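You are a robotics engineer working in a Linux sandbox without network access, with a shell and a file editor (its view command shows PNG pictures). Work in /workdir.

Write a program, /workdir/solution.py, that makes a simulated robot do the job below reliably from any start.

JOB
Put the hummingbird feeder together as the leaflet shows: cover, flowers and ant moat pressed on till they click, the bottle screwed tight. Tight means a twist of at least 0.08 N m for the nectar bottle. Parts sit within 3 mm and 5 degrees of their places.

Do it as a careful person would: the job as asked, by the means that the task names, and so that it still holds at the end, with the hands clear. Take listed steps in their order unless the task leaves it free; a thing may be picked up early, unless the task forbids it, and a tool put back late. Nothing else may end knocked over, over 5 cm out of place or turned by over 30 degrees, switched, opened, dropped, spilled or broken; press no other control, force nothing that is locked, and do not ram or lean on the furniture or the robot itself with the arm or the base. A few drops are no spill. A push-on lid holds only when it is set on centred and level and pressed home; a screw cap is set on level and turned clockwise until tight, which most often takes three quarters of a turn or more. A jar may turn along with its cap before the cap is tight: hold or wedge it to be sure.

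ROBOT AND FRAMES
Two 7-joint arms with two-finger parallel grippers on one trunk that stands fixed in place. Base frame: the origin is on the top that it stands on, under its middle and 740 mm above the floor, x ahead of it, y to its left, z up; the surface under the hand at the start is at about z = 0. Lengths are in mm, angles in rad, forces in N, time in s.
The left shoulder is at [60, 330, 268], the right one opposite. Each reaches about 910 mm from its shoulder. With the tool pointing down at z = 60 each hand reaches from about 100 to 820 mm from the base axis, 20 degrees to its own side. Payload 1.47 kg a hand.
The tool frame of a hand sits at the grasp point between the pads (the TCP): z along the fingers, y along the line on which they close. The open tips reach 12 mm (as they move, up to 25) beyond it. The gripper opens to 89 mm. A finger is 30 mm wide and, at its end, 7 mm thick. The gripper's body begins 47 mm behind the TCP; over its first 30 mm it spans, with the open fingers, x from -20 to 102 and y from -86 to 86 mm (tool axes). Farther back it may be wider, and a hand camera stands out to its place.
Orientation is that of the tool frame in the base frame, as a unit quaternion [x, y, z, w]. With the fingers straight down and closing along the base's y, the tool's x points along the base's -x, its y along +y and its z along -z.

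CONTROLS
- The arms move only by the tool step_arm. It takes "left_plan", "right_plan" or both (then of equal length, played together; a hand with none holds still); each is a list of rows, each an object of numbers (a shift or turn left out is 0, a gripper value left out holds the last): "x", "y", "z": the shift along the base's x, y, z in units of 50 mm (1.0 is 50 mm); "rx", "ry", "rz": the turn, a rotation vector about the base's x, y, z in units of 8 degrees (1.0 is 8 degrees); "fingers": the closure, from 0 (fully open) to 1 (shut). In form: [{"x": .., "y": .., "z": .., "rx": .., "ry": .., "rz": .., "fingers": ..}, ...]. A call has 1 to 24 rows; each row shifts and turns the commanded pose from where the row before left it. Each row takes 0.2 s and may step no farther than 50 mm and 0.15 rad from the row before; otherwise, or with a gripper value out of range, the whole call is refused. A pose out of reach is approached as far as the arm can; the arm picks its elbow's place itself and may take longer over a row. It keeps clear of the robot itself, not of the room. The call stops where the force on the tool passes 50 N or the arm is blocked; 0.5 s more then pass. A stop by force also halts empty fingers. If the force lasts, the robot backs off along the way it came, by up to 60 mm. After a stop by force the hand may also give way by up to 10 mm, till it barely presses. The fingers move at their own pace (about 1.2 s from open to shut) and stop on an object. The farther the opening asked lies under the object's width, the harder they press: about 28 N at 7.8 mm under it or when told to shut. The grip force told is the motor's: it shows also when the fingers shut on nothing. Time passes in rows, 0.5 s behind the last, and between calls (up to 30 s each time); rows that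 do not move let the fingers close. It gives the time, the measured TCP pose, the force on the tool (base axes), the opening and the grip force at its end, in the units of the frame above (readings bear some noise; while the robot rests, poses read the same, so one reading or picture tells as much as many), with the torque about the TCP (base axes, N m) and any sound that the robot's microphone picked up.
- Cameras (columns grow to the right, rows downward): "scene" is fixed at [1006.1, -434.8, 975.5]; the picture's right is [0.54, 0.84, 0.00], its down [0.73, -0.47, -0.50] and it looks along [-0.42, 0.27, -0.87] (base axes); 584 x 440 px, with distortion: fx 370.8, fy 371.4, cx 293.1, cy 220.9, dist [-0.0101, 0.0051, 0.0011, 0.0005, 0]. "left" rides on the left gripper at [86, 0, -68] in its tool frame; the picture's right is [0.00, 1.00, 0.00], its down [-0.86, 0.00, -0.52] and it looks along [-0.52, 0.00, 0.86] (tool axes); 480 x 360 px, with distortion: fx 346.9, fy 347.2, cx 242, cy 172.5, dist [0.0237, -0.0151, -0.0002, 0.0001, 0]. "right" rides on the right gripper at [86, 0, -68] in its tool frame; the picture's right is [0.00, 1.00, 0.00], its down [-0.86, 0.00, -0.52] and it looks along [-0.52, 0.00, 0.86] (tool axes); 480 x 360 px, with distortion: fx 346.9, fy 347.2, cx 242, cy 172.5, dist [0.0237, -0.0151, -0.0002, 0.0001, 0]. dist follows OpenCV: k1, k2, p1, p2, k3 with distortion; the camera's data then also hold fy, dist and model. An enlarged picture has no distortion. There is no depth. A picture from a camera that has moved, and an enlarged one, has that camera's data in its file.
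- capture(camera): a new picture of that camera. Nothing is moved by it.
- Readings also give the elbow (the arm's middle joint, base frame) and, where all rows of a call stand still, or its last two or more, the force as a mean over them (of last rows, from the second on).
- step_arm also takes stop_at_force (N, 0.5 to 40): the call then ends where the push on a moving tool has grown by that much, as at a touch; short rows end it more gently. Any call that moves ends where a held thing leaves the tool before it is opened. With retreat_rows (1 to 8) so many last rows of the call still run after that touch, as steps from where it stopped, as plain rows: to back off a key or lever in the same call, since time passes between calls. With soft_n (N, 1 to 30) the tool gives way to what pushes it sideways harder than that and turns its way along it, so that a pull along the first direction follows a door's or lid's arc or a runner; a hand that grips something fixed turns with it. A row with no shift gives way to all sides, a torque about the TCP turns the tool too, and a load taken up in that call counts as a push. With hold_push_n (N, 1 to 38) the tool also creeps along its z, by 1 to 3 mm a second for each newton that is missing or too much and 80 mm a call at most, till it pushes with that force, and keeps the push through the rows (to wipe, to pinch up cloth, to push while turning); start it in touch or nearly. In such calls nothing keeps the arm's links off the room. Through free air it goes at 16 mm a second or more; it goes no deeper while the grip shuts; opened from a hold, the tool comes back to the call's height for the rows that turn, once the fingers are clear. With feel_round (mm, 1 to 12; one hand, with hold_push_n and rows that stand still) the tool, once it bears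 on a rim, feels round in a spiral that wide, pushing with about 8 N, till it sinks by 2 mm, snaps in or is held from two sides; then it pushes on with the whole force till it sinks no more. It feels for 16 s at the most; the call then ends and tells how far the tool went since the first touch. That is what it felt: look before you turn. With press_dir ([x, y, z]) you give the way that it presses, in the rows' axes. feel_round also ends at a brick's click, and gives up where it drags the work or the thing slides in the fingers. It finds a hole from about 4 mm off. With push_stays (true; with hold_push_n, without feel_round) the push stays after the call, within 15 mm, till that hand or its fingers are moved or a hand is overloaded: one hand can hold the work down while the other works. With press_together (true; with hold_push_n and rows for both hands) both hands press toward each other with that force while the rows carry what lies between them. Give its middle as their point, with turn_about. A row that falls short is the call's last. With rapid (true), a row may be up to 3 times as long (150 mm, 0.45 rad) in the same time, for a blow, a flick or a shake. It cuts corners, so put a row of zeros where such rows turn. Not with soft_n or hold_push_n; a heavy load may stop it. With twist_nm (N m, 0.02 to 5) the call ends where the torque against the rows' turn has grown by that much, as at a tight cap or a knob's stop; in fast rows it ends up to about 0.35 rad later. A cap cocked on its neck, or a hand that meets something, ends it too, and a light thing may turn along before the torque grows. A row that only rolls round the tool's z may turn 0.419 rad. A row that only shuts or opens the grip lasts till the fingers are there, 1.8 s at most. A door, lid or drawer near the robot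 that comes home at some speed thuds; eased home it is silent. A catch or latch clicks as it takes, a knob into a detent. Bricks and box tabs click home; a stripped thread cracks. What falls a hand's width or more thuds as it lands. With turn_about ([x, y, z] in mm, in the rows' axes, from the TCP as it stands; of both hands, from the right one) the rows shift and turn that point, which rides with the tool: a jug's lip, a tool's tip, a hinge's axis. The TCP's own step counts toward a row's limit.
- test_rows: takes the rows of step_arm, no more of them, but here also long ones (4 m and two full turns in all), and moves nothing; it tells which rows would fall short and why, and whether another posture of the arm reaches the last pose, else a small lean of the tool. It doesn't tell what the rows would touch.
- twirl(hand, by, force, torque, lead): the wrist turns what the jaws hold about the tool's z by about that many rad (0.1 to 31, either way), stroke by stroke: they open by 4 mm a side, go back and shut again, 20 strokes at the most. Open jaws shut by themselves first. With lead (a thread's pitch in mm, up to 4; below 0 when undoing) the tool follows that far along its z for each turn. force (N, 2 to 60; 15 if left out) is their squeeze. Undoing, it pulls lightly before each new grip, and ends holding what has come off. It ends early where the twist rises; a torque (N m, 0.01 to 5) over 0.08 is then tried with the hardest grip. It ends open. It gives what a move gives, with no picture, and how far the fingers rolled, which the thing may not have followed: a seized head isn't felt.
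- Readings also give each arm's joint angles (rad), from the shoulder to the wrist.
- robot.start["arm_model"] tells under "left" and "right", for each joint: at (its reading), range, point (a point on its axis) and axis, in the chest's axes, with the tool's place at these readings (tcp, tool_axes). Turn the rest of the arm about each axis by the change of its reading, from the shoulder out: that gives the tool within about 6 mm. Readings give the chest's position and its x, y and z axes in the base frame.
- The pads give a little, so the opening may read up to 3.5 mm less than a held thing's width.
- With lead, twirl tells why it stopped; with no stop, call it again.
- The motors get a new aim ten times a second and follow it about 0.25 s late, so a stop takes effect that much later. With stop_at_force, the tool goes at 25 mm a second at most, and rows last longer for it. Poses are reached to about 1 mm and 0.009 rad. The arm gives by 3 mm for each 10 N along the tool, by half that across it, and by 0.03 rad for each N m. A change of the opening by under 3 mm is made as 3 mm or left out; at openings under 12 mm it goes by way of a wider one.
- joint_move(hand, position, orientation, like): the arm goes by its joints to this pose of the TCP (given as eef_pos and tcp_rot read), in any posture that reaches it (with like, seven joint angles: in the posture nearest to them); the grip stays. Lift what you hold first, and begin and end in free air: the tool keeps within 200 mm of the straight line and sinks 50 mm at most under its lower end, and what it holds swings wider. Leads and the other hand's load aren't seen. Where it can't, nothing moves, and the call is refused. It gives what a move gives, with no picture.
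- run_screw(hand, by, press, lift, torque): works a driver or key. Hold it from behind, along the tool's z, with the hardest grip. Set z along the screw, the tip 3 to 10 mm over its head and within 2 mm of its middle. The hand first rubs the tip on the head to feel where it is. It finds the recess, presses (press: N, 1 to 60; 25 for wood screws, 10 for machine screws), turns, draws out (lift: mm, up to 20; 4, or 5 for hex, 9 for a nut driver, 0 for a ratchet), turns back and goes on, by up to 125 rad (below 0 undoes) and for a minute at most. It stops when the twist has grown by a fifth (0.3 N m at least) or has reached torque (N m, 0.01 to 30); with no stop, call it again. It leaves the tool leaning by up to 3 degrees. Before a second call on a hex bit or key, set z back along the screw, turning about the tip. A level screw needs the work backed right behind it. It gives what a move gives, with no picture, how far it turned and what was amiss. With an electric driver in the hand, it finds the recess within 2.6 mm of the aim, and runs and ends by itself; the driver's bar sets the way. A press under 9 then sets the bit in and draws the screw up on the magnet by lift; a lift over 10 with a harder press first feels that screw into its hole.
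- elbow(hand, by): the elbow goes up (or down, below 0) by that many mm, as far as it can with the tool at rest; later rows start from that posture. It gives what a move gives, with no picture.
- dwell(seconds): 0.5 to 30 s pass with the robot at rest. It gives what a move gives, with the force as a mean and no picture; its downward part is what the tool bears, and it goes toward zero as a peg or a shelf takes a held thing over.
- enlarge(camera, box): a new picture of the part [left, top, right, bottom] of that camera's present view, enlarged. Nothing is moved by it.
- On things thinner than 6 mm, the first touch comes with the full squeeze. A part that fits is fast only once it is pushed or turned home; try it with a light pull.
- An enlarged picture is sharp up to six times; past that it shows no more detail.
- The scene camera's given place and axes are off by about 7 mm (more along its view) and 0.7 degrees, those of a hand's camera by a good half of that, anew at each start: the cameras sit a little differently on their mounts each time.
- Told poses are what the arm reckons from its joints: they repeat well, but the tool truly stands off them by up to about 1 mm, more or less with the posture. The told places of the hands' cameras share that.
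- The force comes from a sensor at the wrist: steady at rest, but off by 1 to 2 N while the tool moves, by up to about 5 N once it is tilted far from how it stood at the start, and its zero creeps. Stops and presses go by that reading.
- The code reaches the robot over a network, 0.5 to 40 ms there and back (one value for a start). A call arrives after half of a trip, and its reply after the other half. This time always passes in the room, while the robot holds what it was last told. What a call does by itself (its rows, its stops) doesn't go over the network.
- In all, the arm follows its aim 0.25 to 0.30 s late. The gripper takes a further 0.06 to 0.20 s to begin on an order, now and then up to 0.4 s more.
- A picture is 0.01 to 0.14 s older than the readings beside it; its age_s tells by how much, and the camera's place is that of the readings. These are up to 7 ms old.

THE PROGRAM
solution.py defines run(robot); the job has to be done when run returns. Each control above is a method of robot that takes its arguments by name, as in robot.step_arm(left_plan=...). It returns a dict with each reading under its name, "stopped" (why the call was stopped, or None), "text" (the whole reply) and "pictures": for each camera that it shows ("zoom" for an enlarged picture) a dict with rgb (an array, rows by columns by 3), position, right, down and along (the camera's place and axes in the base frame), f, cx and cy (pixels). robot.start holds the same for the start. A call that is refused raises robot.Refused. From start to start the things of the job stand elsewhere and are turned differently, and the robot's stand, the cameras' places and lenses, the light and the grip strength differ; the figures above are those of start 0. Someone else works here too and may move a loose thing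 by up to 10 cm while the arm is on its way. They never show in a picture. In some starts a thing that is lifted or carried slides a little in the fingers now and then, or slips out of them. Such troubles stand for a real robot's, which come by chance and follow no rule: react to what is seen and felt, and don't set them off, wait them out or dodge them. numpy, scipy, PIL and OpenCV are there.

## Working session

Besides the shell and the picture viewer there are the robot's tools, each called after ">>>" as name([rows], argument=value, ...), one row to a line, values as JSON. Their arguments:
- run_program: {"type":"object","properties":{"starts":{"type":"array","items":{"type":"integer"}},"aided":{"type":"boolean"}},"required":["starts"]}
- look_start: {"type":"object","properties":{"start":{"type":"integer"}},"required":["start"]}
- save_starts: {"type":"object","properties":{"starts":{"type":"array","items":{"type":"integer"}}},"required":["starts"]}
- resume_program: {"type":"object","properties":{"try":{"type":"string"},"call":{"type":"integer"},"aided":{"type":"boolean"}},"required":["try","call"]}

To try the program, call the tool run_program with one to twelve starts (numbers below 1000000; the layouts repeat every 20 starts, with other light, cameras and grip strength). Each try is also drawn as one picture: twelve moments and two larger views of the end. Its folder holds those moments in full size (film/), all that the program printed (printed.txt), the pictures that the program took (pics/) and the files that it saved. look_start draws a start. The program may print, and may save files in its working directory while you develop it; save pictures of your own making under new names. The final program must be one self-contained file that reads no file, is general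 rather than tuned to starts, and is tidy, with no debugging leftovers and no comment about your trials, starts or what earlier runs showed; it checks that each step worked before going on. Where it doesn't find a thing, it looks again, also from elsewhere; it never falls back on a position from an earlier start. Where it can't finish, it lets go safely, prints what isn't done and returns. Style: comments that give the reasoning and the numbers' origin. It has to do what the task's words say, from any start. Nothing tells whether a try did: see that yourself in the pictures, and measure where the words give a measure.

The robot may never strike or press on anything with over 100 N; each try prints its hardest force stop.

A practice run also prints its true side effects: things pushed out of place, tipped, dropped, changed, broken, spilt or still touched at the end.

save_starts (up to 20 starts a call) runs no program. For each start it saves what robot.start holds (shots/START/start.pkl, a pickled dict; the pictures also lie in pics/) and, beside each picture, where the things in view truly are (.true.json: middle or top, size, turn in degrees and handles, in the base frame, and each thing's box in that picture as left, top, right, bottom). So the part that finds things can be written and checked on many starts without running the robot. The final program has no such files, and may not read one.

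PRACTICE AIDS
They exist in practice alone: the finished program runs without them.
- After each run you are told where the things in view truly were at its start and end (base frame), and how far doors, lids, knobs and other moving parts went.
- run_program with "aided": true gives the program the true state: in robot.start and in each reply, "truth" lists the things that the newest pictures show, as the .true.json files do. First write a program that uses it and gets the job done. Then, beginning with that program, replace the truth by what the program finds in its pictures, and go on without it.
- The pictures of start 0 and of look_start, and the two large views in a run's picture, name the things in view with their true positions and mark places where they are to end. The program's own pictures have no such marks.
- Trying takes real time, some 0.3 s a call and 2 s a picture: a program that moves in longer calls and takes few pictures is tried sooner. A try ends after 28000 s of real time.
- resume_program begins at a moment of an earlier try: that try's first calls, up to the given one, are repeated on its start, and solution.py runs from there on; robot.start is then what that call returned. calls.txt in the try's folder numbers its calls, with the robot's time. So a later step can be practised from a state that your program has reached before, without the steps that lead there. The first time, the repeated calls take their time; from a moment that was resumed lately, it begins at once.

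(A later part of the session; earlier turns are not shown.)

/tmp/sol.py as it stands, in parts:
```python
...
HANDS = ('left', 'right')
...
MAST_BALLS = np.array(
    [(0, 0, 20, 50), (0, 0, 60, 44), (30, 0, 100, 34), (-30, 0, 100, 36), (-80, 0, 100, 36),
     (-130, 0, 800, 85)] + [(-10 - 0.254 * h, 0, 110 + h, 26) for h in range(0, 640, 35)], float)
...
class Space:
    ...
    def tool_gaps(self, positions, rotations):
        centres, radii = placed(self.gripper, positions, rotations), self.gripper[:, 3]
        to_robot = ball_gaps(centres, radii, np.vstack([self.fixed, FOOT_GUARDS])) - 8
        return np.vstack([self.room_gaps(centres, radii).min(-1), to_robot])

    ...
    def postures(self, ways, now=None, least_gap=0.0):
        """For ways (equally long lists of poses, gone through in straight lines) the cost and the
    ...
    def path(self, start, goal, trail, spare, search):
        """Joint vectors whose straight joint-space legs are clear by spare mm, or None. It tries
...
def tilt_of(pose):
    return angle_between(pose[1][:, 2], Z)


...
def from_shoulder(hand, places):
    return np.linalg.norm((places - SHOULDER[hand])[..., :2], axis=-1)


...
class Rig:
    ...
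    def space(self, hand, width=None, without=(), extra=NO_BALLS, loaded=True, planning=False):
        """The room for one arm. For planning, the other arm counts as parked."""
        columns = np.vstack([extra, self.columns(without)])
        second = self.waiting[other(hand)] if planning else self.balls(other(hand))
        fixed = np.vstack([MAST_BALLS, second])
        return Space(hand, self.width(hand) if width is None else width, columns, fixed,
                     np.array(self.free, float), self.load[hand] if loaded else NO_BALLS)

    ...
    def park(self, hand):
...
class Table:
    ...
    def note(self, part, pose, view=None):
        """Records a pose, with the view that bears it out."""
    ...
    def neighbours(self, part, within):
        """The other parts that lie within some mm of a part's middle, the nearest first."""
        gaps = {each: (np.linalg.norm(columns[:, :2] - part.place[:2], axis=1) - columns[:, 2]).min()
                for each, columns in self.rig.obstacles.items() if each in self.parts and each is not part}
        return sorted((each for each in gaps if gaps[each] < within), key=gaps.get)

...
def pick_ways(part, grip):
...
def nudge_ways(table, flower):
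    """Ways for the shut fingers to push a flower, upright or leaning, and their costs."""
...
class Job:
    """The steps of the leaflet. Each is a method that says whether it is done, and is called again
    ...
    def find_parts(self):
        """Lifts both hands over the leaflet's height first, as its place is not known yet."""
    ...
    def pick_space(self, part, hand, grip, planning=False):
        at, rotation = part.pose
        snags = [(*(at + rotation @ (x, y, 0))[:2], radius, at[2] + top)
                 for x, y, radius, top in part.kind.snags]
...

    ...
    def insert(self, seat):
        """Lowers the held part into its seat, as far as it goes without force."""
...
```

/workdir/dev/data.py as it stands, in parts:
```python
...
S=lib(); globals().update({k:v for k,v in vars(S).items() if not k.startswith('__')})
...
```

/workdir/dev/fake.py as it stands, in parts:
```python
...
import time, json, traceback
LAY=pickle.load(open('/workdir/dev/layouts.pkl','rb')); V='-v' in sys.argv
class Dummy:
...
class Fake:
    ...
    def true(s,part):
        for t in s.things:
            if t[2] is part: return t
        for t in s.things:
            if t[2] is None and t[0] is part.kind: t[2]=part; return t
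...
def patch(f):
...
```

```bash
cd /workdir/dev; cat > /tmp/d2.py <<'EOF'
import sys; sys.path.insert(0,'/workdir/dev')
from fake import *
i=int(sys.argv[1])
for l in LAY[i]: print(l[0],l[1],round(np.degrees(l[3])),l[4])
f=Fake(i,1); patch(f); job=f.job=S.Job(f); job.find_parts(); T=job.table; rig=job.rig
for h in HANDS: rig.park(h)
for p in T.parts:
    if p.pose: T.note(p,f.true(p)[1],1)
for part in T.flowers:
    c=part.place
    if min(from_shoulder(h,c) for h in HANDS)>130: continue
    print(c,np.degrees(tilt_of(part.pose)),[n.name for n in T.neighbours(part,90)])
    for lee in (150,225,300):
        rig.free.append((*c[:2],lee))
        ok=[(h[0],gi) for gi,g in enumerate(part.kind.grips) for h in HANDS if np.isfinite(job.pick_space(part,h,g,planning=True).postures(pick_ways(part,g)[0],least_gap=.5)[0]).any()]
        ways,costs=nudge_ways(T,part)
        n=[int(np.isfinite(rig.space(h,0,[part],planning=True).postures(ways,least_gap=.5)[0]).sum()) for h in HANDS]
        sp=rig.space('left',0,[part],planning=True); sp.fixed=MAST_BALLS
        P=np.array([[p[0] for p in w] for w in ways]); R=np.array([[p[1] for p in w] for w in ways])
        G=sp.tool_gaps(P.reshape(-1,3),R.reshape(-1,3,3)).reshape(3,len(ways),5).min(2)
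        print(lee,ok,n,(G>.5).sum(1),(G.min(0)>.5).sum())
EOF
python3 /tmp/d2.py 12
```

```text
der basin [ 262 -205   20] -50 0
erch ring [ 359 -416   10] 141 0
der cover [ 583 -534   15] 82 0
ic flower [ 137 -273   13] 80 0
ic flower [ 324 -106   13] -165 0
ic flower [  41 -228   25] 164 0
ic flower [150  59  13] 168 0
ar bottle [ 171 -121   27] -170 90
r leaflet [554 -62 133] -49 0Traceback (most recent call last):
  File "/tmp/d2.py", line 5, in <module>
    f=Fake(i,1); patch(f); job=f.job=S.Job(f); job.find_parts(); T=job.table; rig=job.rig
                                               ~~~~~~~~~~~~~~^^
  File "/tmp/sol.py", line 1844, in find_parts
    self.rig.shift(hand, (330 - height) * Z)
    ~~~~~~~~~~~~~~^^^^^^^^^^^^^^^^^^^^^^^^^^
  File "/tmp/sol.py", line 1295, in shift
    self.line(hand, shifted(self.pose(hand), by))
    ~~~~~~~~~^^^^^^^^^^^^^^^^^^^^^^^^^^^^^^^^^^^^
  File "/tmp/sol.py", line 1288, in line
    stopped = self.step(hand, self.rows(hand, pose))
  File "/tmp/sol.py", line 1278, in step
    return self.call('step_arm', **{hand + '_plan': rows}, **options)['stopped']
           ~~~~~~~~~^^^^^^^^^^^^^^^^^^^^^^^^^^^^^^^^^^^^^^^^^^^^^^^^^
  File "/tmp/sol.py", line 1185, in call
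    reply = getattr(self.robot, control)(**arguments)
  File "/workdir/dev/fake.py", line 50, in step_arm
    stack=[sys._getframe(i).f_code.co_name for i in range(1,8)]
           ~~~~~~~~~~~~~^^^
ValueError: call stack is not deep enough
```

>>> look_start(start=12)

```text
time_s: 0.0
left_eef_pos: [462.5, -4.9, 306.2]
left_tcp_rot: [0.001, 1.0, 0.0, 0.0]
left_force: [0.0, 0.0, 0.0]
left_wrist_torque: [0.0, 0.0, 0.0]
left_gripper_width: 88.8
left_grip_force: 0.1
left_joint angles: [0.475, 0.155, 0.241, 1.632, -0.038, 1.358, -2.423]
left_elbow: [140.1, 275.0, 550.0]
right_eef_pos: [457.4, -473.1, 335.0]
right_tcp_rot: [0.0, 1.0, 0.0, 0.001]
right_force: [0.0, 0.0, 0.0]
right_wrist_torque: [0.0, 0.0, 0.0]
right_gripper_width: 88.8
right_grip_force: 0.2
right_joint angles: [-1.279, -0.297, 0.803, 1.937, 0.215, 1.415, 2.609]
right_elbow: [81.9, -271.1, 558.8]
chest position: [0.0, 0.1, 267.9]
chest axes: [[1.0, -0.0002, 0.0], [0.0002, 1.0, 0.0], [0.0, 0.0, 1.0]]
pictures: runs/025_start12/pics/000_scene.png, runs/025_start12/pics/000_right.png, runs/025_start12/pics/000_left.png
```

```bash
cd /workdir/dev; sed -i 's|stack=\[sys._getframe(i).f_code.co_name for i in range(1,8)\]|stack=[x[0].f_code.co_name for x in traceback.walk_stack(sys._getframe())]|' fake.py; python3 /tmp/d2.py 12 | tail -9
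```

```text
r leaflet [554 -62 133] -49 0
[ 137.   -273.     12.35] 0.00011459347208369784 ['basin']
150 [] [0, 0] [371 576  12] 2
225 [] [0, 0] [371 576  12] 2
300 [] [0, 0] [371 576  12] 2
[  41.   -228.     24.35] 0.00011459665254114654 []
150 [('l', 10)] [4, 0] [458 576  12] 8
225 [('l', 10)] [4, 1] [458 576  12] 8
300 [('l', 10), ('r', 27), ('r', 28)] [6, 1] [458 576  12] 8
```

View /workdir/runs/025_start12/pics/000_scene.png

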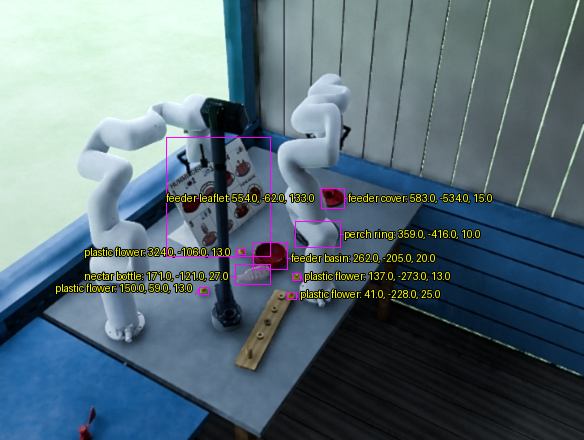

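```bash
cd /workdir && wc -l src/*.py && ls runs | tail -20
```

```text
    99 src/10_base.py
   301 src/20_arm.py
   132 src/30_view.py
   114 src/32_shapes.py
   111 src/33_kinds.py
   125 src/34_fit.py
   247 src/36_find.py
   257 src/40_rig.py
   327 src/50_table.py
   597 src/60_job.py
  2310 total
017_start12
017_start13
017_start14
017_start15
017_start16
017_start17
017_start18
017_start19
017_start8
017_start9
018_start0
018_start1
018_start2
019_start0
020_start15
021_start15
022_start15
023_start15
024_start15
025_start12
```

```bash
cd /workdir && cat src/60_job.py
```

```text
# ---------------------------------------------------------------- the job

LIFT = 55.0
HOVER = 25.0  # how far over the feeder a part waits while both are measured
TRIES = 8


@dataclass
class Held:
    part: Part
    hand: str
    grip: Grip
    pose: tuple  # the part's, in the tool frame
    width: float  # what the jaws read when they had shut on it
    origin: tuple  # the tool's pose then

    def __post_init__(self):
        self.gripped = self.pose  # kept till it slides, so that small errors of sight don't add up


@dataclass
class Target:
    """Somewhere to put a part: a seat in the feeder, or else a place on the table."""
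    place: np.ndarray
    tilt: float = 0.0  # None for as it lay
    cost: float = 0.0
    seat: np.ndarray = None


def pick_ways(part, grip):
    """Ways in to the part and up with it, and their costs: the jaws had best close level, and
    otherwise than in an earlier try."""
    grasps = [compose(part.pose, pose) for pose in grip.poses]
    ways = [[drawn_back(grasp, part.kind.back), grasp, shifted(grasp, LIFT * Z)] for grasp in grasps]
    tried = [sum(length(turn_between(grasp[1], each)) < 0.4 for each in part.taken_from) for grasp in grasps]
    return ways, np.array([1.5 * abs(grasp[1][2, 1]) for grasp in grasps]) + 0.7 * np.array(tried)


def put_rotations(held, tilt):
    """The rotations in which a held part can be put down at a tilt, or without one as it lay."""
    if tilt is None:
        return [turn(yaw * Z) @ held.origin[1] @ held.pose[1] for yaw in around(16)]
    axis = held.pose[1][:, 2]
    across = unit(np.cross(Y, axis))
    jaws_level = np.c_[across, np.cross(axis, across), axis].T @ held.pose[1]
    return [rotation @ jaws_level for each in {tilt, -tilt} for rotation in leaning(each, around(16))]


def put_ways(held, targets):
    """Ways down to the targets with a held part and back without it, and their costs."""
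    kind, gripper, ways, costs = held.part.kind, hand_balls(held.grip.opening), [], []
    for target in targets:
        for rotation in put_rotations(held, target.tilt):
            lying = kind.shape.standing(rotation, target.place, target.place[2])
            tool = compose(lying, invert(held.pose))
            # Where the fingers would meet the table first, the part drops the last few mm.
            lowest = (tool[0][2] + gripper[:, :3] @ tool[1][2] - gripper[:, 3]).min()
            drop = np.clip(1.5 - lowest, 0, 6)
            tool = shifted(tool, drop * Z)
            ways.append([shifted(tool, (kind.entry + HOVER) * Z), tool, drawn_back(tool, kind.back)])
            # A part whose top leans toward the robot is the easier to take again.
            lean = rotation[:, 2] * (1, 1, 0)
            costs.append(target.cost + 0.1 * drop + 0.5 * (length(lean) + lean @ unit(target.place)))
    return ways, np.array(costs)


def sweep_way(start, shift):
    return [shifted(start, by) for by in (LIFT * Z, 0 * Z, shift / 2, shift, shift + LIFT * Z)]


def nudge_ways(table, flower):
    """Ways for the shut fingers to push a flower, upright or leaning, and their costs."""
    fingers, ways, costs = fingers_shape(0).points - tip_reach(0) * Z, [], []
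    places = flower.place * (1, 1, 0)
    ends = sum(table.spot_costs(places + far * COMPASS, flower, 60) for far in (35, 70))
    for (way, cost), back, aside, roll in product(zip(COMPASS, ends), (0, 0.45, 0.9), (0, 0.4, -0.4), around(4)):
        rotation = turn(azimuth(way) * Z) @ turn(aside * X) @ turn(-back * Y) @ turn(roll * Z) @ DOWN
        tips = places - 33 * way - 22 * aside * np.cross(Z, way) + (3 - (fingers @ rotation[2]).min()) * Z
        ways.append(sweep_way((tips - tip_reach(0) * rotation[:, 2], rotation), 80 * way))
        costs.append(cost + back + abs(aside))
    return ways, np.array(costs)


class Job:
    """The steps of the leaflet. Each is a method that says whether it is done, and is called again
    till it is, so that after any mishap the work goes on from what is then seen."""

    def __init__(self, robot):
        self.rig = Rig(robot)
        self.table = Table(self.rig)
        self.held = None
        self.home = set()  # the parts that have clicked or are tight

    def run(self):
        table = self.table
        steps = [('finding the parts', self.find_parts, 1),
                 ('the ring', self.lay_ring, 1),
                 ('the cover', lambda: self.click_in([table.cover]), 1),
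                 ('the flowers', lambda: self.click_in(table.flowers), 3),
                 ('the bottle', self.screw_in, 1),
                 ('the ant moat', lambda: self.click_in([table.moat]), 1)]
        while steps and self.persist(*steps[0]):
            del steps[0]
        self.persist('clearing the hands', self.clear_hands, 1)
        undone = [step[0] for step in steps] + ['a part that came loose again'] * (self.loose_fits() > 0)
        print('Not done: ' + ', '.join(undone) if undone else 'The feeder is assembled.')

    def persist(self, name, step, patience):
        mishap = False
        for _ in range(TRIES * patience):
            try:
                if mishap:
                    self.recover()
                    mishap = False
                if step():
                    return True
            except (Failed, self.rig.robot.Refused) as why:
                print(f'{name}: {why}')
                mishap = True
        return False

    # ------------------------------------------------------------ the steps

    def find_parts(self):
        """Lifts both hands over the leaflet's height first, as its place is not known yet."""
        for hand in HANDS:
            height = self.rig.pose(hand)[0][2]
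            if height < 325:
                self.rig.shift(hand, (330 - height) * Z)
        self.table.take_stock()
        return True

    def lay_ring(self):
        """Stands the basin where both hands can work on it, and lays the ring over it."""
        table = self.table
        basin, ring = table.basin, table.ring
        if basin not in table.mounted:
            table.locate(basin)
            here = basin.pose[0] * (1, 1, 0)
            site, cost = table.free_spot(basin, here, 120)
            if table.spot_costs(here[None], basin, 120, [ring])[0] > cost + 1 and self.move(basin, site):
                return False
            table.frame = here, np.eye(3)
            table.mount(basin, np.zeros(3))
        table.locate(ring)
        # The ring gives no click. It is on when it is seen to lie level on the basin's flange.
        seat = table.seats(ring)[0]
        off = ring.pose[0] - table.place_of(seat)
        if abs(off[2]) < 2 and length(off[:2]) < 12 and tilt_of(ring.pose) < 0.03:
            table.mount(ring, seat)
            table.note(ring, ring.pose, ring.view)
            return True
        if self.bring(ring):
            self.release()
            table.unmount(ring)
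        return False

    def click_in(self, parts):
        """Gets one more of the parts home, and says whether that was the last."""
        table = self.table
        part = min((each for each in parts if each not in self.home),
                   key=lambda each: (each not in table.mounted, each.pose is None, each.tries))
        part.tries += 1
        if part not in table.mounted:
            self.find(part)
            if not self.bring(part):
                return False
            self.press(self.held.hand, part)
            self.release()
        if self.loose_fits(part):
            self.tamp(part)
        if not self.rig.clicked:
            table.unmount(part)
            raise Failed(f'the {part.name} does not click')
        self.settle(part)
        if self.home.issuperset(parts):
            self.mend()
        return self.home.issuperset(parts)

    def loose_fits(self, *joining):
        """How many clicks are still to be heard, of the parts that were home and of any more."""
        return max(sum(bool(part.kind.tamp) for part in self.home.union(joining)) - self.rig.fits, 0)

    def mend(self):
        """If something was heard to pop apart, presses one part after the other till it clicks."""
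        for part in list(self.table.mounted):
            if part.kind.tamp and self.loose_fits():
                try:
                    self.tamp(part)
                except Failed:
                    self.recover()

    def screw_in(self):
        """Stands the bottle in the cover's boss, takes it anew from above and turns it tight."""
        table = self.table
        if table.bottle not in table.mounted:
            table.locate(table.bottle)
            if not self.bring(table.bottle):
                return False
            self.release()
        self.screw(table.bottle)
        self.settle(table.bottle)
        return True

    def clear_hands(self):
        self.recover()
        for hand in sorted(HANDS, key=lambda each: each in self.rig.parked):
            self.rig.park(hand)
        return True

    def settle(self, part):
        self.table.mount(part, self.table.mounted[part] * (1, 1, 0) + part.kind.seat * Z)
        self.home.add(part)

    # ------------------------------------------------------------ taking and putting down

    def pick_space(self, part, hand, grip, planning=False):
        at, rotation = part.pose
        snags = [(*(at + rotation @ (x, y, 0))[:2], radius, at[2] + top)
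                 for x, y, radius, top in part.kind.snags]
        return self.rig.space(hand, grip.opening, [part], np.reshape(snags, (-1, 4)), planning=planning)

    def plan(self, part, targets):
        """The hand, grip and target that cost least from taking a part to putting it, or None."""
        options = [(grip.cost + 0.4 * rank + part.misses.count((hand, grip)), hand, grip, target)
                   for rank, hand in enumerate(self.rig.free_hands(part.place))
                   for grip in part.kind.grips for target in targets
                   if grip.seats or target.seat is None]
        best, least, picks = None, np.inf, {}
        for cost, hand, grip, target in sorted(options, key=lambda each: each[0] + each[3].cost):
            if cost + target.cost + 0.3 > least:
                break  # no later option can be much better
            if (hand, grip) not in picks:
                ways, costs = pick_ways(part, grip)
                space = self.pick_space(part, hand, grip, planning=True)
                costs = costs + space.postures(ways, least_gap=0.5)[0]
                picks[hand, grip] = costs.min(), Held(part, hand, grip, invert(grip.poses[costs.argmin()]),
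                                                      grip.width, ways[costs.argmin()][1])
            taking, held = picks[hand, grip]
            if cost + target.cost + taking + 0.3 < least:
                ways, costs = put_ways(held, [target])
                space = self.rig.space(hand, grip.opening, [part], planning=True)
                cost += taking + (space.postures(ways, least_gap=0.5)[0] + costs).min()
                if cost < least:
                    best, least = (hand, grip, target), cost
        return best

    def rests(self, part, place):
        return [Target(place, tilt, 3 * rank) for rank, tilt in enumerate((*part.kind.lay, None))]

    def handy_spot(self, part, near):
        return self.table.free_spot(part, near, part.shape.size / 2 + 45)[0]

    def bring(self, part):
        """Takes a part into its seat and keeps hold of it there. If no grip allows that, it is only
        laid down more handily or given more room, and the answer is False."""
        table = self.table
        if part.failures < 3:
            plan = self.plan(part, [Target(table.place_of(seat), seat=seat) for seat in table.seats(part)])
            if plan is not None:
                self.pick(part, *plan[:2])
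                self.insert(plan[2].seat)
                return True
            if self.move(part, self.handy_spot(part, part.place)):
                return False
        part.failures = 0
        self.make_room(part)
        return False

    def move(self, part, place):
        plan = self.plan(part, self.rests(part, place))
        if plan is not None:
            self.pick(part, *plan[:2])
            self.put_down(self.rests(part, place))
        return plan is not None

    def pick(self, part, hand, grip):
        rig, table = self.rig, self.table
        rig.use(hand)
        rig.fingers(hand, grip.opening)
        part.misses.append((hand, grip))  # if it is needed again, this grip did not do
        part.failures += 1
        choice = rig.reach(hand, *pick_ways(part, grip), self.pick_space(part, hand, grip), 0.5)
        part.taken_from.append(rig.pose(hand)[1])
        if not table.confirm(part, hand):
            part.doubt('is no longer as it was')
        grasp = compose(part.pose, grip.poses[choice])
        rig.line(hand, drawn_back(grasp, part.kind.back - 10))
        if rig.feel(hand, grasp, 5) > 3:
            raise Failed(f'the fingers met something on their way to the {part.name}')
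        rig.fingers(hand, 0)
        width = rig.width(hand)
        if not 0.6 * grip.width < width < grip.width + 4:
            rig.fingers(hand, grip.opening)
            raise Failed(f'the fingers missed the {part.name}')
        tool = rig.pose(hand)
        short = (grasp[0] - tool[0]) @ tool[1] * (1, 0, 1)  # along y the jaws have centred it
        self.held = Held(part, hand, grip, shifted(invert(grip.poses[choice]), short), width, tool)
        table.note(part, None)
        self.note_load()
        self.lift()
        self.look_in_hand()
        part.failures = 0

    def lift(self):
        """Straight up, or from under an overhang first out sideways, just off the table."""
        rig, hand = self.rig, self.held.hand
        at, rotation = rig.pose(hand)
        space = rig.space(hand)
        shifts = np.vstack([reach * COMPASS for reach in (0, 40, 80, 120)])
        rotations = np.tile(rotation, (len(shifts), 1, 1))
        costs = np.linalg.norm(shifts, axis=1) / 10 + sum(
            weight * space.overlaps(at + share * shifts + up * Z, rotations)
            for weight, share, up in ((1, 1, LIFT), (0.3, 1, 10), (0.3, 0.6, 10), (0.3, 0.3, 10)))
        shift = shifts[costs.argmin()]
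        if shift.any():
            for step in (10 * Z, 10 * Z + shift):
                rig.feel(hand, (at + step, rotation), 5)
            at = at + shift
        rig.line(hand, (at + LIFT * Z, rotation))
        self.check_hold()

    def holding(self):
        return self.rig.width(self.held.hand) > 0.7 * self.held.width

    def check_hold(self):
        if not self.holding():
            raise Failed(f'the {self.held.part.name} slipped out')

    def note_load(self):
        (at, rotation), balls = self.held.pose, self.held.part.shape.balls
        self.rig.load[self.held.hand] = np.c_[at + balls[:, :3] @ rotation.T, balls[:, 3]]

    def look_in_hand(self):
        """Measures the held part, which can slide and turn between the pads."""
        held, shape = self.held, self.held.part.shape
        middle = shape.middle(compose(self.rig.pose(held.hand), held.pose))
        view = self.rig.close_up(held.hand, middle, shape.size + 20)
        pose, share = measure_held(shape, held.gripped, view)
        if share < 0.5:
            return held.part.doubt('is not in the fingers as it should be')
        held.pose = pose
        if length(pose[0] - held.gripped[0]) > 4:
            held.gripped = pose
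        self.note_load()

    def carry(self, ways, costs):
        """Takes the held part to the top of the best of the ways, and returns that way's bottom."""
        held = self.held
        self.rig.use(held.hand)
        space = self.rig.space(held.hand, held.grip.opening, loaded=False)
        choice = self.rig.reach(held.hand, ways, costs, space, -1)
        self.check_hold()
        return ways[choice][1]

    def put_down(self, targets):
        """Sets the held part on the table, if need be back where it came from."""
        held = self.held
        try:
            goal = self.carry(*put_ways(held, targets))
        except NoWay:
            goal = self.carry([[shifted(held.origin, LIFT * Z), held.origin]], 0)
        self.rig.feel(held.hand, goal)
        self.release()

    def release(self):
        """Opens the fingers and draws back. A part that is not mounted is guessed to be below."""
        rig, held = self.rig, self.held
        part, tool = held.part, rig.pose(held.hand)
        rig.fingers(held.hand, held.grip.opening)
        self.held, rig.load[held.hand] = None, NO_BALLS
        if part not in self.table.mounted:
            pose = compose(tool, held.pose)
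            self.table.guess(part, part.shape.middle(pose), pose[1])
        rig.line(held.hand, drawn_back(tool, part.kind.back))

    def recover(self):
        """After a mishap: gets the hands out of tight places, and empty."""
        rig = self.rig
        if self.held and (not self.holding() or self.held.part in self.table.mounted):
            self.release()
        for hand in HANDS:
            pose = rig.pose(hand)
            if rig.space(hand, loaded=False).gaps(rig.joints(hand)).min() < 15 and pose[0][2] < 250:
                loaded = len(rig.load[hand])
                rig.feel(hand, shifted(pose, LIFT * Z) if loaded else drawn_back(pose, 70), 10)
        if self.held:
            spot = self.handy_spot(self.held.part, rig.pose(self.held.hand)[0])
            self.put_down(self.rests(self.held.part, spot))

    # ------------------------------------------------------------ tight corners

    def find(self, part):
        """Locates a loose part. A flower can hide under the ring, so the feeder is moved off it."""
        try:
            self.table.locate(part)
        except Missing:
            if part in self.table.flowers and part.given_room_by.count(self.table.ring) < 3:
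                part.given_room_by.append(self.table.ring)
                self.shove()
            raise

    def make_room(self, part):
        """Does one more thing for a part that no hand gets at, the safest first."""
        table = self.table
        for each in table.neighbours(part, part.shape.size / 2 + 70):
            if each in part.given_room_by or each is table.board:
                continue
            part.given_room_by.append(each)
            if each not in table.mounted:
                table.locate(each)
                away = each.place + 120 * unit(each.place - part.place)
                if self.move(each, self.handy_spot(each, away)):
                    return
            elif each is table.ring and self.shove(part):
                return
        if part in table.flowers and part.shape.lowest(part.pose) < 5 and self.nudge(part):
            return
        part.leeway = min(part.leeway + 75, 300)  # the arm may have to go beyond the fence

    def shove(self, away_from=None):
        """Slides the feeder 80 mm over the table. The open fingers cradle the ring's rim, which
        they meet 93 mm from the axis, with their tips just over a flower that may lie there."""
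        table = self.table
        table.locate(table.anchor)
        centre = table.frame[0]
        costs = sum(table.spot_costs(centre + far * COMPASS, table.ring, 120, table.mounted)
                    for far in (40, 80))
        if away_from is not None:
            costs += 6 * COMPASS @ unit(away_from.place - centre)
        ways = [sweep_way((centre - 103 * way + (30 + tip_reach(OPEN)) * Z, turn(azimuth(way) * Z) @ DOWN),
                          90 * way) for way in COMPASS]
        gone = self.sweep(ways, costs, OPEN, table.mounted)
        if gone is not None:
            table.set_frame(centre + gone * 8 / 9, table.frame[1])
            table.locate(table.anchor)
        return gone is not None

    def nudge(self, flower):
        """Pushes a flower some 70 mm over the table with the tips of the shut fingers."""
        ways, costs = nudge_ways(self.table, flower)
        gone = self.sweep(ways, costs, 0, [flower])
        if gone is not None:
            self.table.guess(flower, flower.place + gone * 7 / 8, flower.pose[1])
        return gone is not None

    def sweep(self, ways, costs, opening, pushed):
        """Goes along the best of the ways. Returns how far that went sideways, or None."""
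        rig = self.rig
        for hand in rig.free_hands(ways[0][0][0]):
            rig.use(hand)
            rig.fingers(hand, opening)
            with suppress(NoWay):
                _, start, _, end, _ = ways[rig.reach(hand, ways, costs, rig.space(hand, without=pushed), 0.5)]
                if rig.feel(hand, start) < 3:
                    rig.feel(hand, end, 8)
                gone = (rig.pose(hand)[0] - start[0]) * (1, 1, 0)
                rig.shift(hand, LIFT * Z - gone / 10)
                return gone
        return None

    # ------------------------------------------------------------ joining

    def insert(self, seat):
        """Lowers the held part into its seat, as far as it goes without force."""
        rig, table, held = self.rig, self.table, self.held
        part, hand, kind = held.part, held.hand, held.part.kind
        self.carry(*put_ways(held, [Target(table.place_of(seat))]))
        rig.clicked = False
        # The chamfers catch a part from 2 mm off; after two misses it is tried that far aside.
        for aside in (0 * X, 0 * X, 2.5 * X, -2.5 * X, 2.5 * Y, -2.5 * Y):
            self.look_in_hand()
            if not table.track(hand, held):
                table.locate(table.anchor)
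                self.carry(*put_ways(held, [Target(table.place_of(seat))]))
                self.look_in_hand()
            rotation = rig.pose(hand)[1] @ held.pose[1]
            upright = swing(rotation[:, 2], Z) @ rotation
            if self.lower(compose((table.place_of(seat) + aside, upright), invert(held.pose))):
                if part is table.cover:
                    table.frame = table.frame[0], upright
                table.mount(part, seat + kind.loose * Z)
                return
        raise Failed(f'the {part.name} does not go in')

    def lower(self, goal):
        """One try at the seat. If the part stays on the rim, it is raised again."""
        rig, hand, kind = self.rig, self.held.hand, self.held.part.kind
        rig.tare(hand)
        # Each move takes up what the one before missed by.
        for height in (kind.entry + HOVER / 2, kind.entry + 5, -1):
            if rig.feel(hand, shifted(goal, height * Z)) > 2.5:
                break
        self.check_hold()
        stop = rig.pose(hand)
        if rig.clicked or stop[0][2] - goal[0][2] < min(kind.loose + 4, (kind.loose + kind.entry) / 2):
            return True
        rig.line(hand, shifted(stop, 8 * Z))
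        if rig.force_at_rest(hand)[2] < -1:  # it has caught after all, and the feeder hangs on it
            rig.feel(hand, stop)
            return True
        rig.line(hand, shifted(goal, (kind.entry + HOVER) * Z))
        return False

    def press(self, hand, part):
        """Bears down harder and harder till the part clicks or the fingers slide down it, then
        eases off. The arm yields like a spring, so each 3 mm that it is sent on add about 5 N.

        Under load it also creeps sideways, and a few N on the moat would pry the cover off. So it
        gives way to that force."""
        rig = self.rig
        start, sent = rig.pose(hand)[0], np.zeros(3)
        while (self.loose_fits(part) and rig.force(hand)[2] < 43 and sent[2] > -60
               and start[2] - rig.pose(hand)[0][2] < part.kind.loose + 3):
            step = rig.force(hand) * (0.5, 0.5, 0) - 3 * Z
            rig.shift(hand, step)
            sent += step
        rig.shift(hand, rig.pose(hand)[0] - start - sent)

    def come_above(self, part, opening, height, rise):
        """Brings a hand, fingers down, over a mounted part. Returns it and the pose in which the
        finger tips are at a height over the part's foot."""
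        rig, table = self.rig, self.table

        def goal(rotation):
            return part.pose[0] + (height + tip_reach(opening)) * Z, rotation

        for hand in rig.free_hands(part.place):
            rig.use(hand)
            rig.fingers(hand, opening)
            poses = [goal(turn(yaw * Z) @ DOWN) for yaw in around(12)]
            try:
                choice = rig.reach(hand, [[shifted(pose, rise * Z), pose] for pose in poses],
                                   space=rig.space(hand, without=[part]), least_gap=-1)
            except NoWay:
                continue
            if not table.track(hand):
                table.locate(table.anchor)
                raise Failed('the feeder was not where it had been')
            rig.line(hand, shifted(goal(poses[choice][1]), (rise - 10) * Z))
            return hand, goal(poses[choice][1])
        raise NoWay(f'no hand gets over the {part.name}')

    def tamp(self, part):
        """Presses a part home with the finger tips on its top, where they cannot slide."""
        rig = self.rig
        hand, goal = self.come_above(part, *part.kind.tamp, 35)
        rig.tare(hand)
        rig.feel(hand, shifted(goal, -5 * Z))
        if abs(rig.pose(hand)[0][2] - goal[0][2]) < 3.5:
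            self.press(hand, part)
        rig.shift(hand, 35 * Z)

    def screw(self, bottle):
        """Turns the bottle clockwise in strokes of the wrist. The push keeps the thread in mesh and
        wedges the feeder on the table, which then holds about 0.2 N m against the turning."""
        rig = self.rig
        hand, goal = self.come_above(bottle, 72, 75, 70)
        standing = rig.feel(hand, goal) < 3
        first, last = rig.free_roll(hand, [bottle])
        zero, turned, tight = rig.twist(hand), 0.0, False
        while standing and not tight and turned < 32:
            rig.roll(hand, first - rig.spin(hand), 0.41)
            rig.fingers(hand, 0)
            standing = abs(rig.width(hand) - 54) < 3
            if standing:
                # Tight comes after about 13 rad. Far past that, the feeder must be turning along.
                push = 15 if turned < 19 else 21
                if rig.roll(hand, last - 0.9 - first, 0.21, hold_push_n=push, twist_nm=0.06):
                    tight = self.tighten(hand, push, zero)
                turned += max(rig.spin(hand) - first, 1)
                rig.push(hand, 1.5)
            rig.fingers(hand, 72)
        rig.shift(hand, 70 * Z)
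        if not standing:
            self.table.unmount(bottle)
            raise Failed('the bottle does not stand in the cover')
        if not tight:
            raise Failed('the bottle does not get tight')

    def tighten(self, hand, push, zero):
        """Turns on in small steps, as a stop by twist gives a little back, till the twist is twice
        the 0.08 N m that is asked, or has stayed well over it."""
        over = 0
        for _ in range(8):
            self.rig.roll(hand, 0.1, 0.21, hold_push_n=push)
            twist = abs(self.rig.twist(hand) - zero)
            over = over + 1 if twist > 0.105 else 0
            if twist > 0.155 or over == 4:
                return True
        return False


def run(robot):
    Job(robot).run()
```

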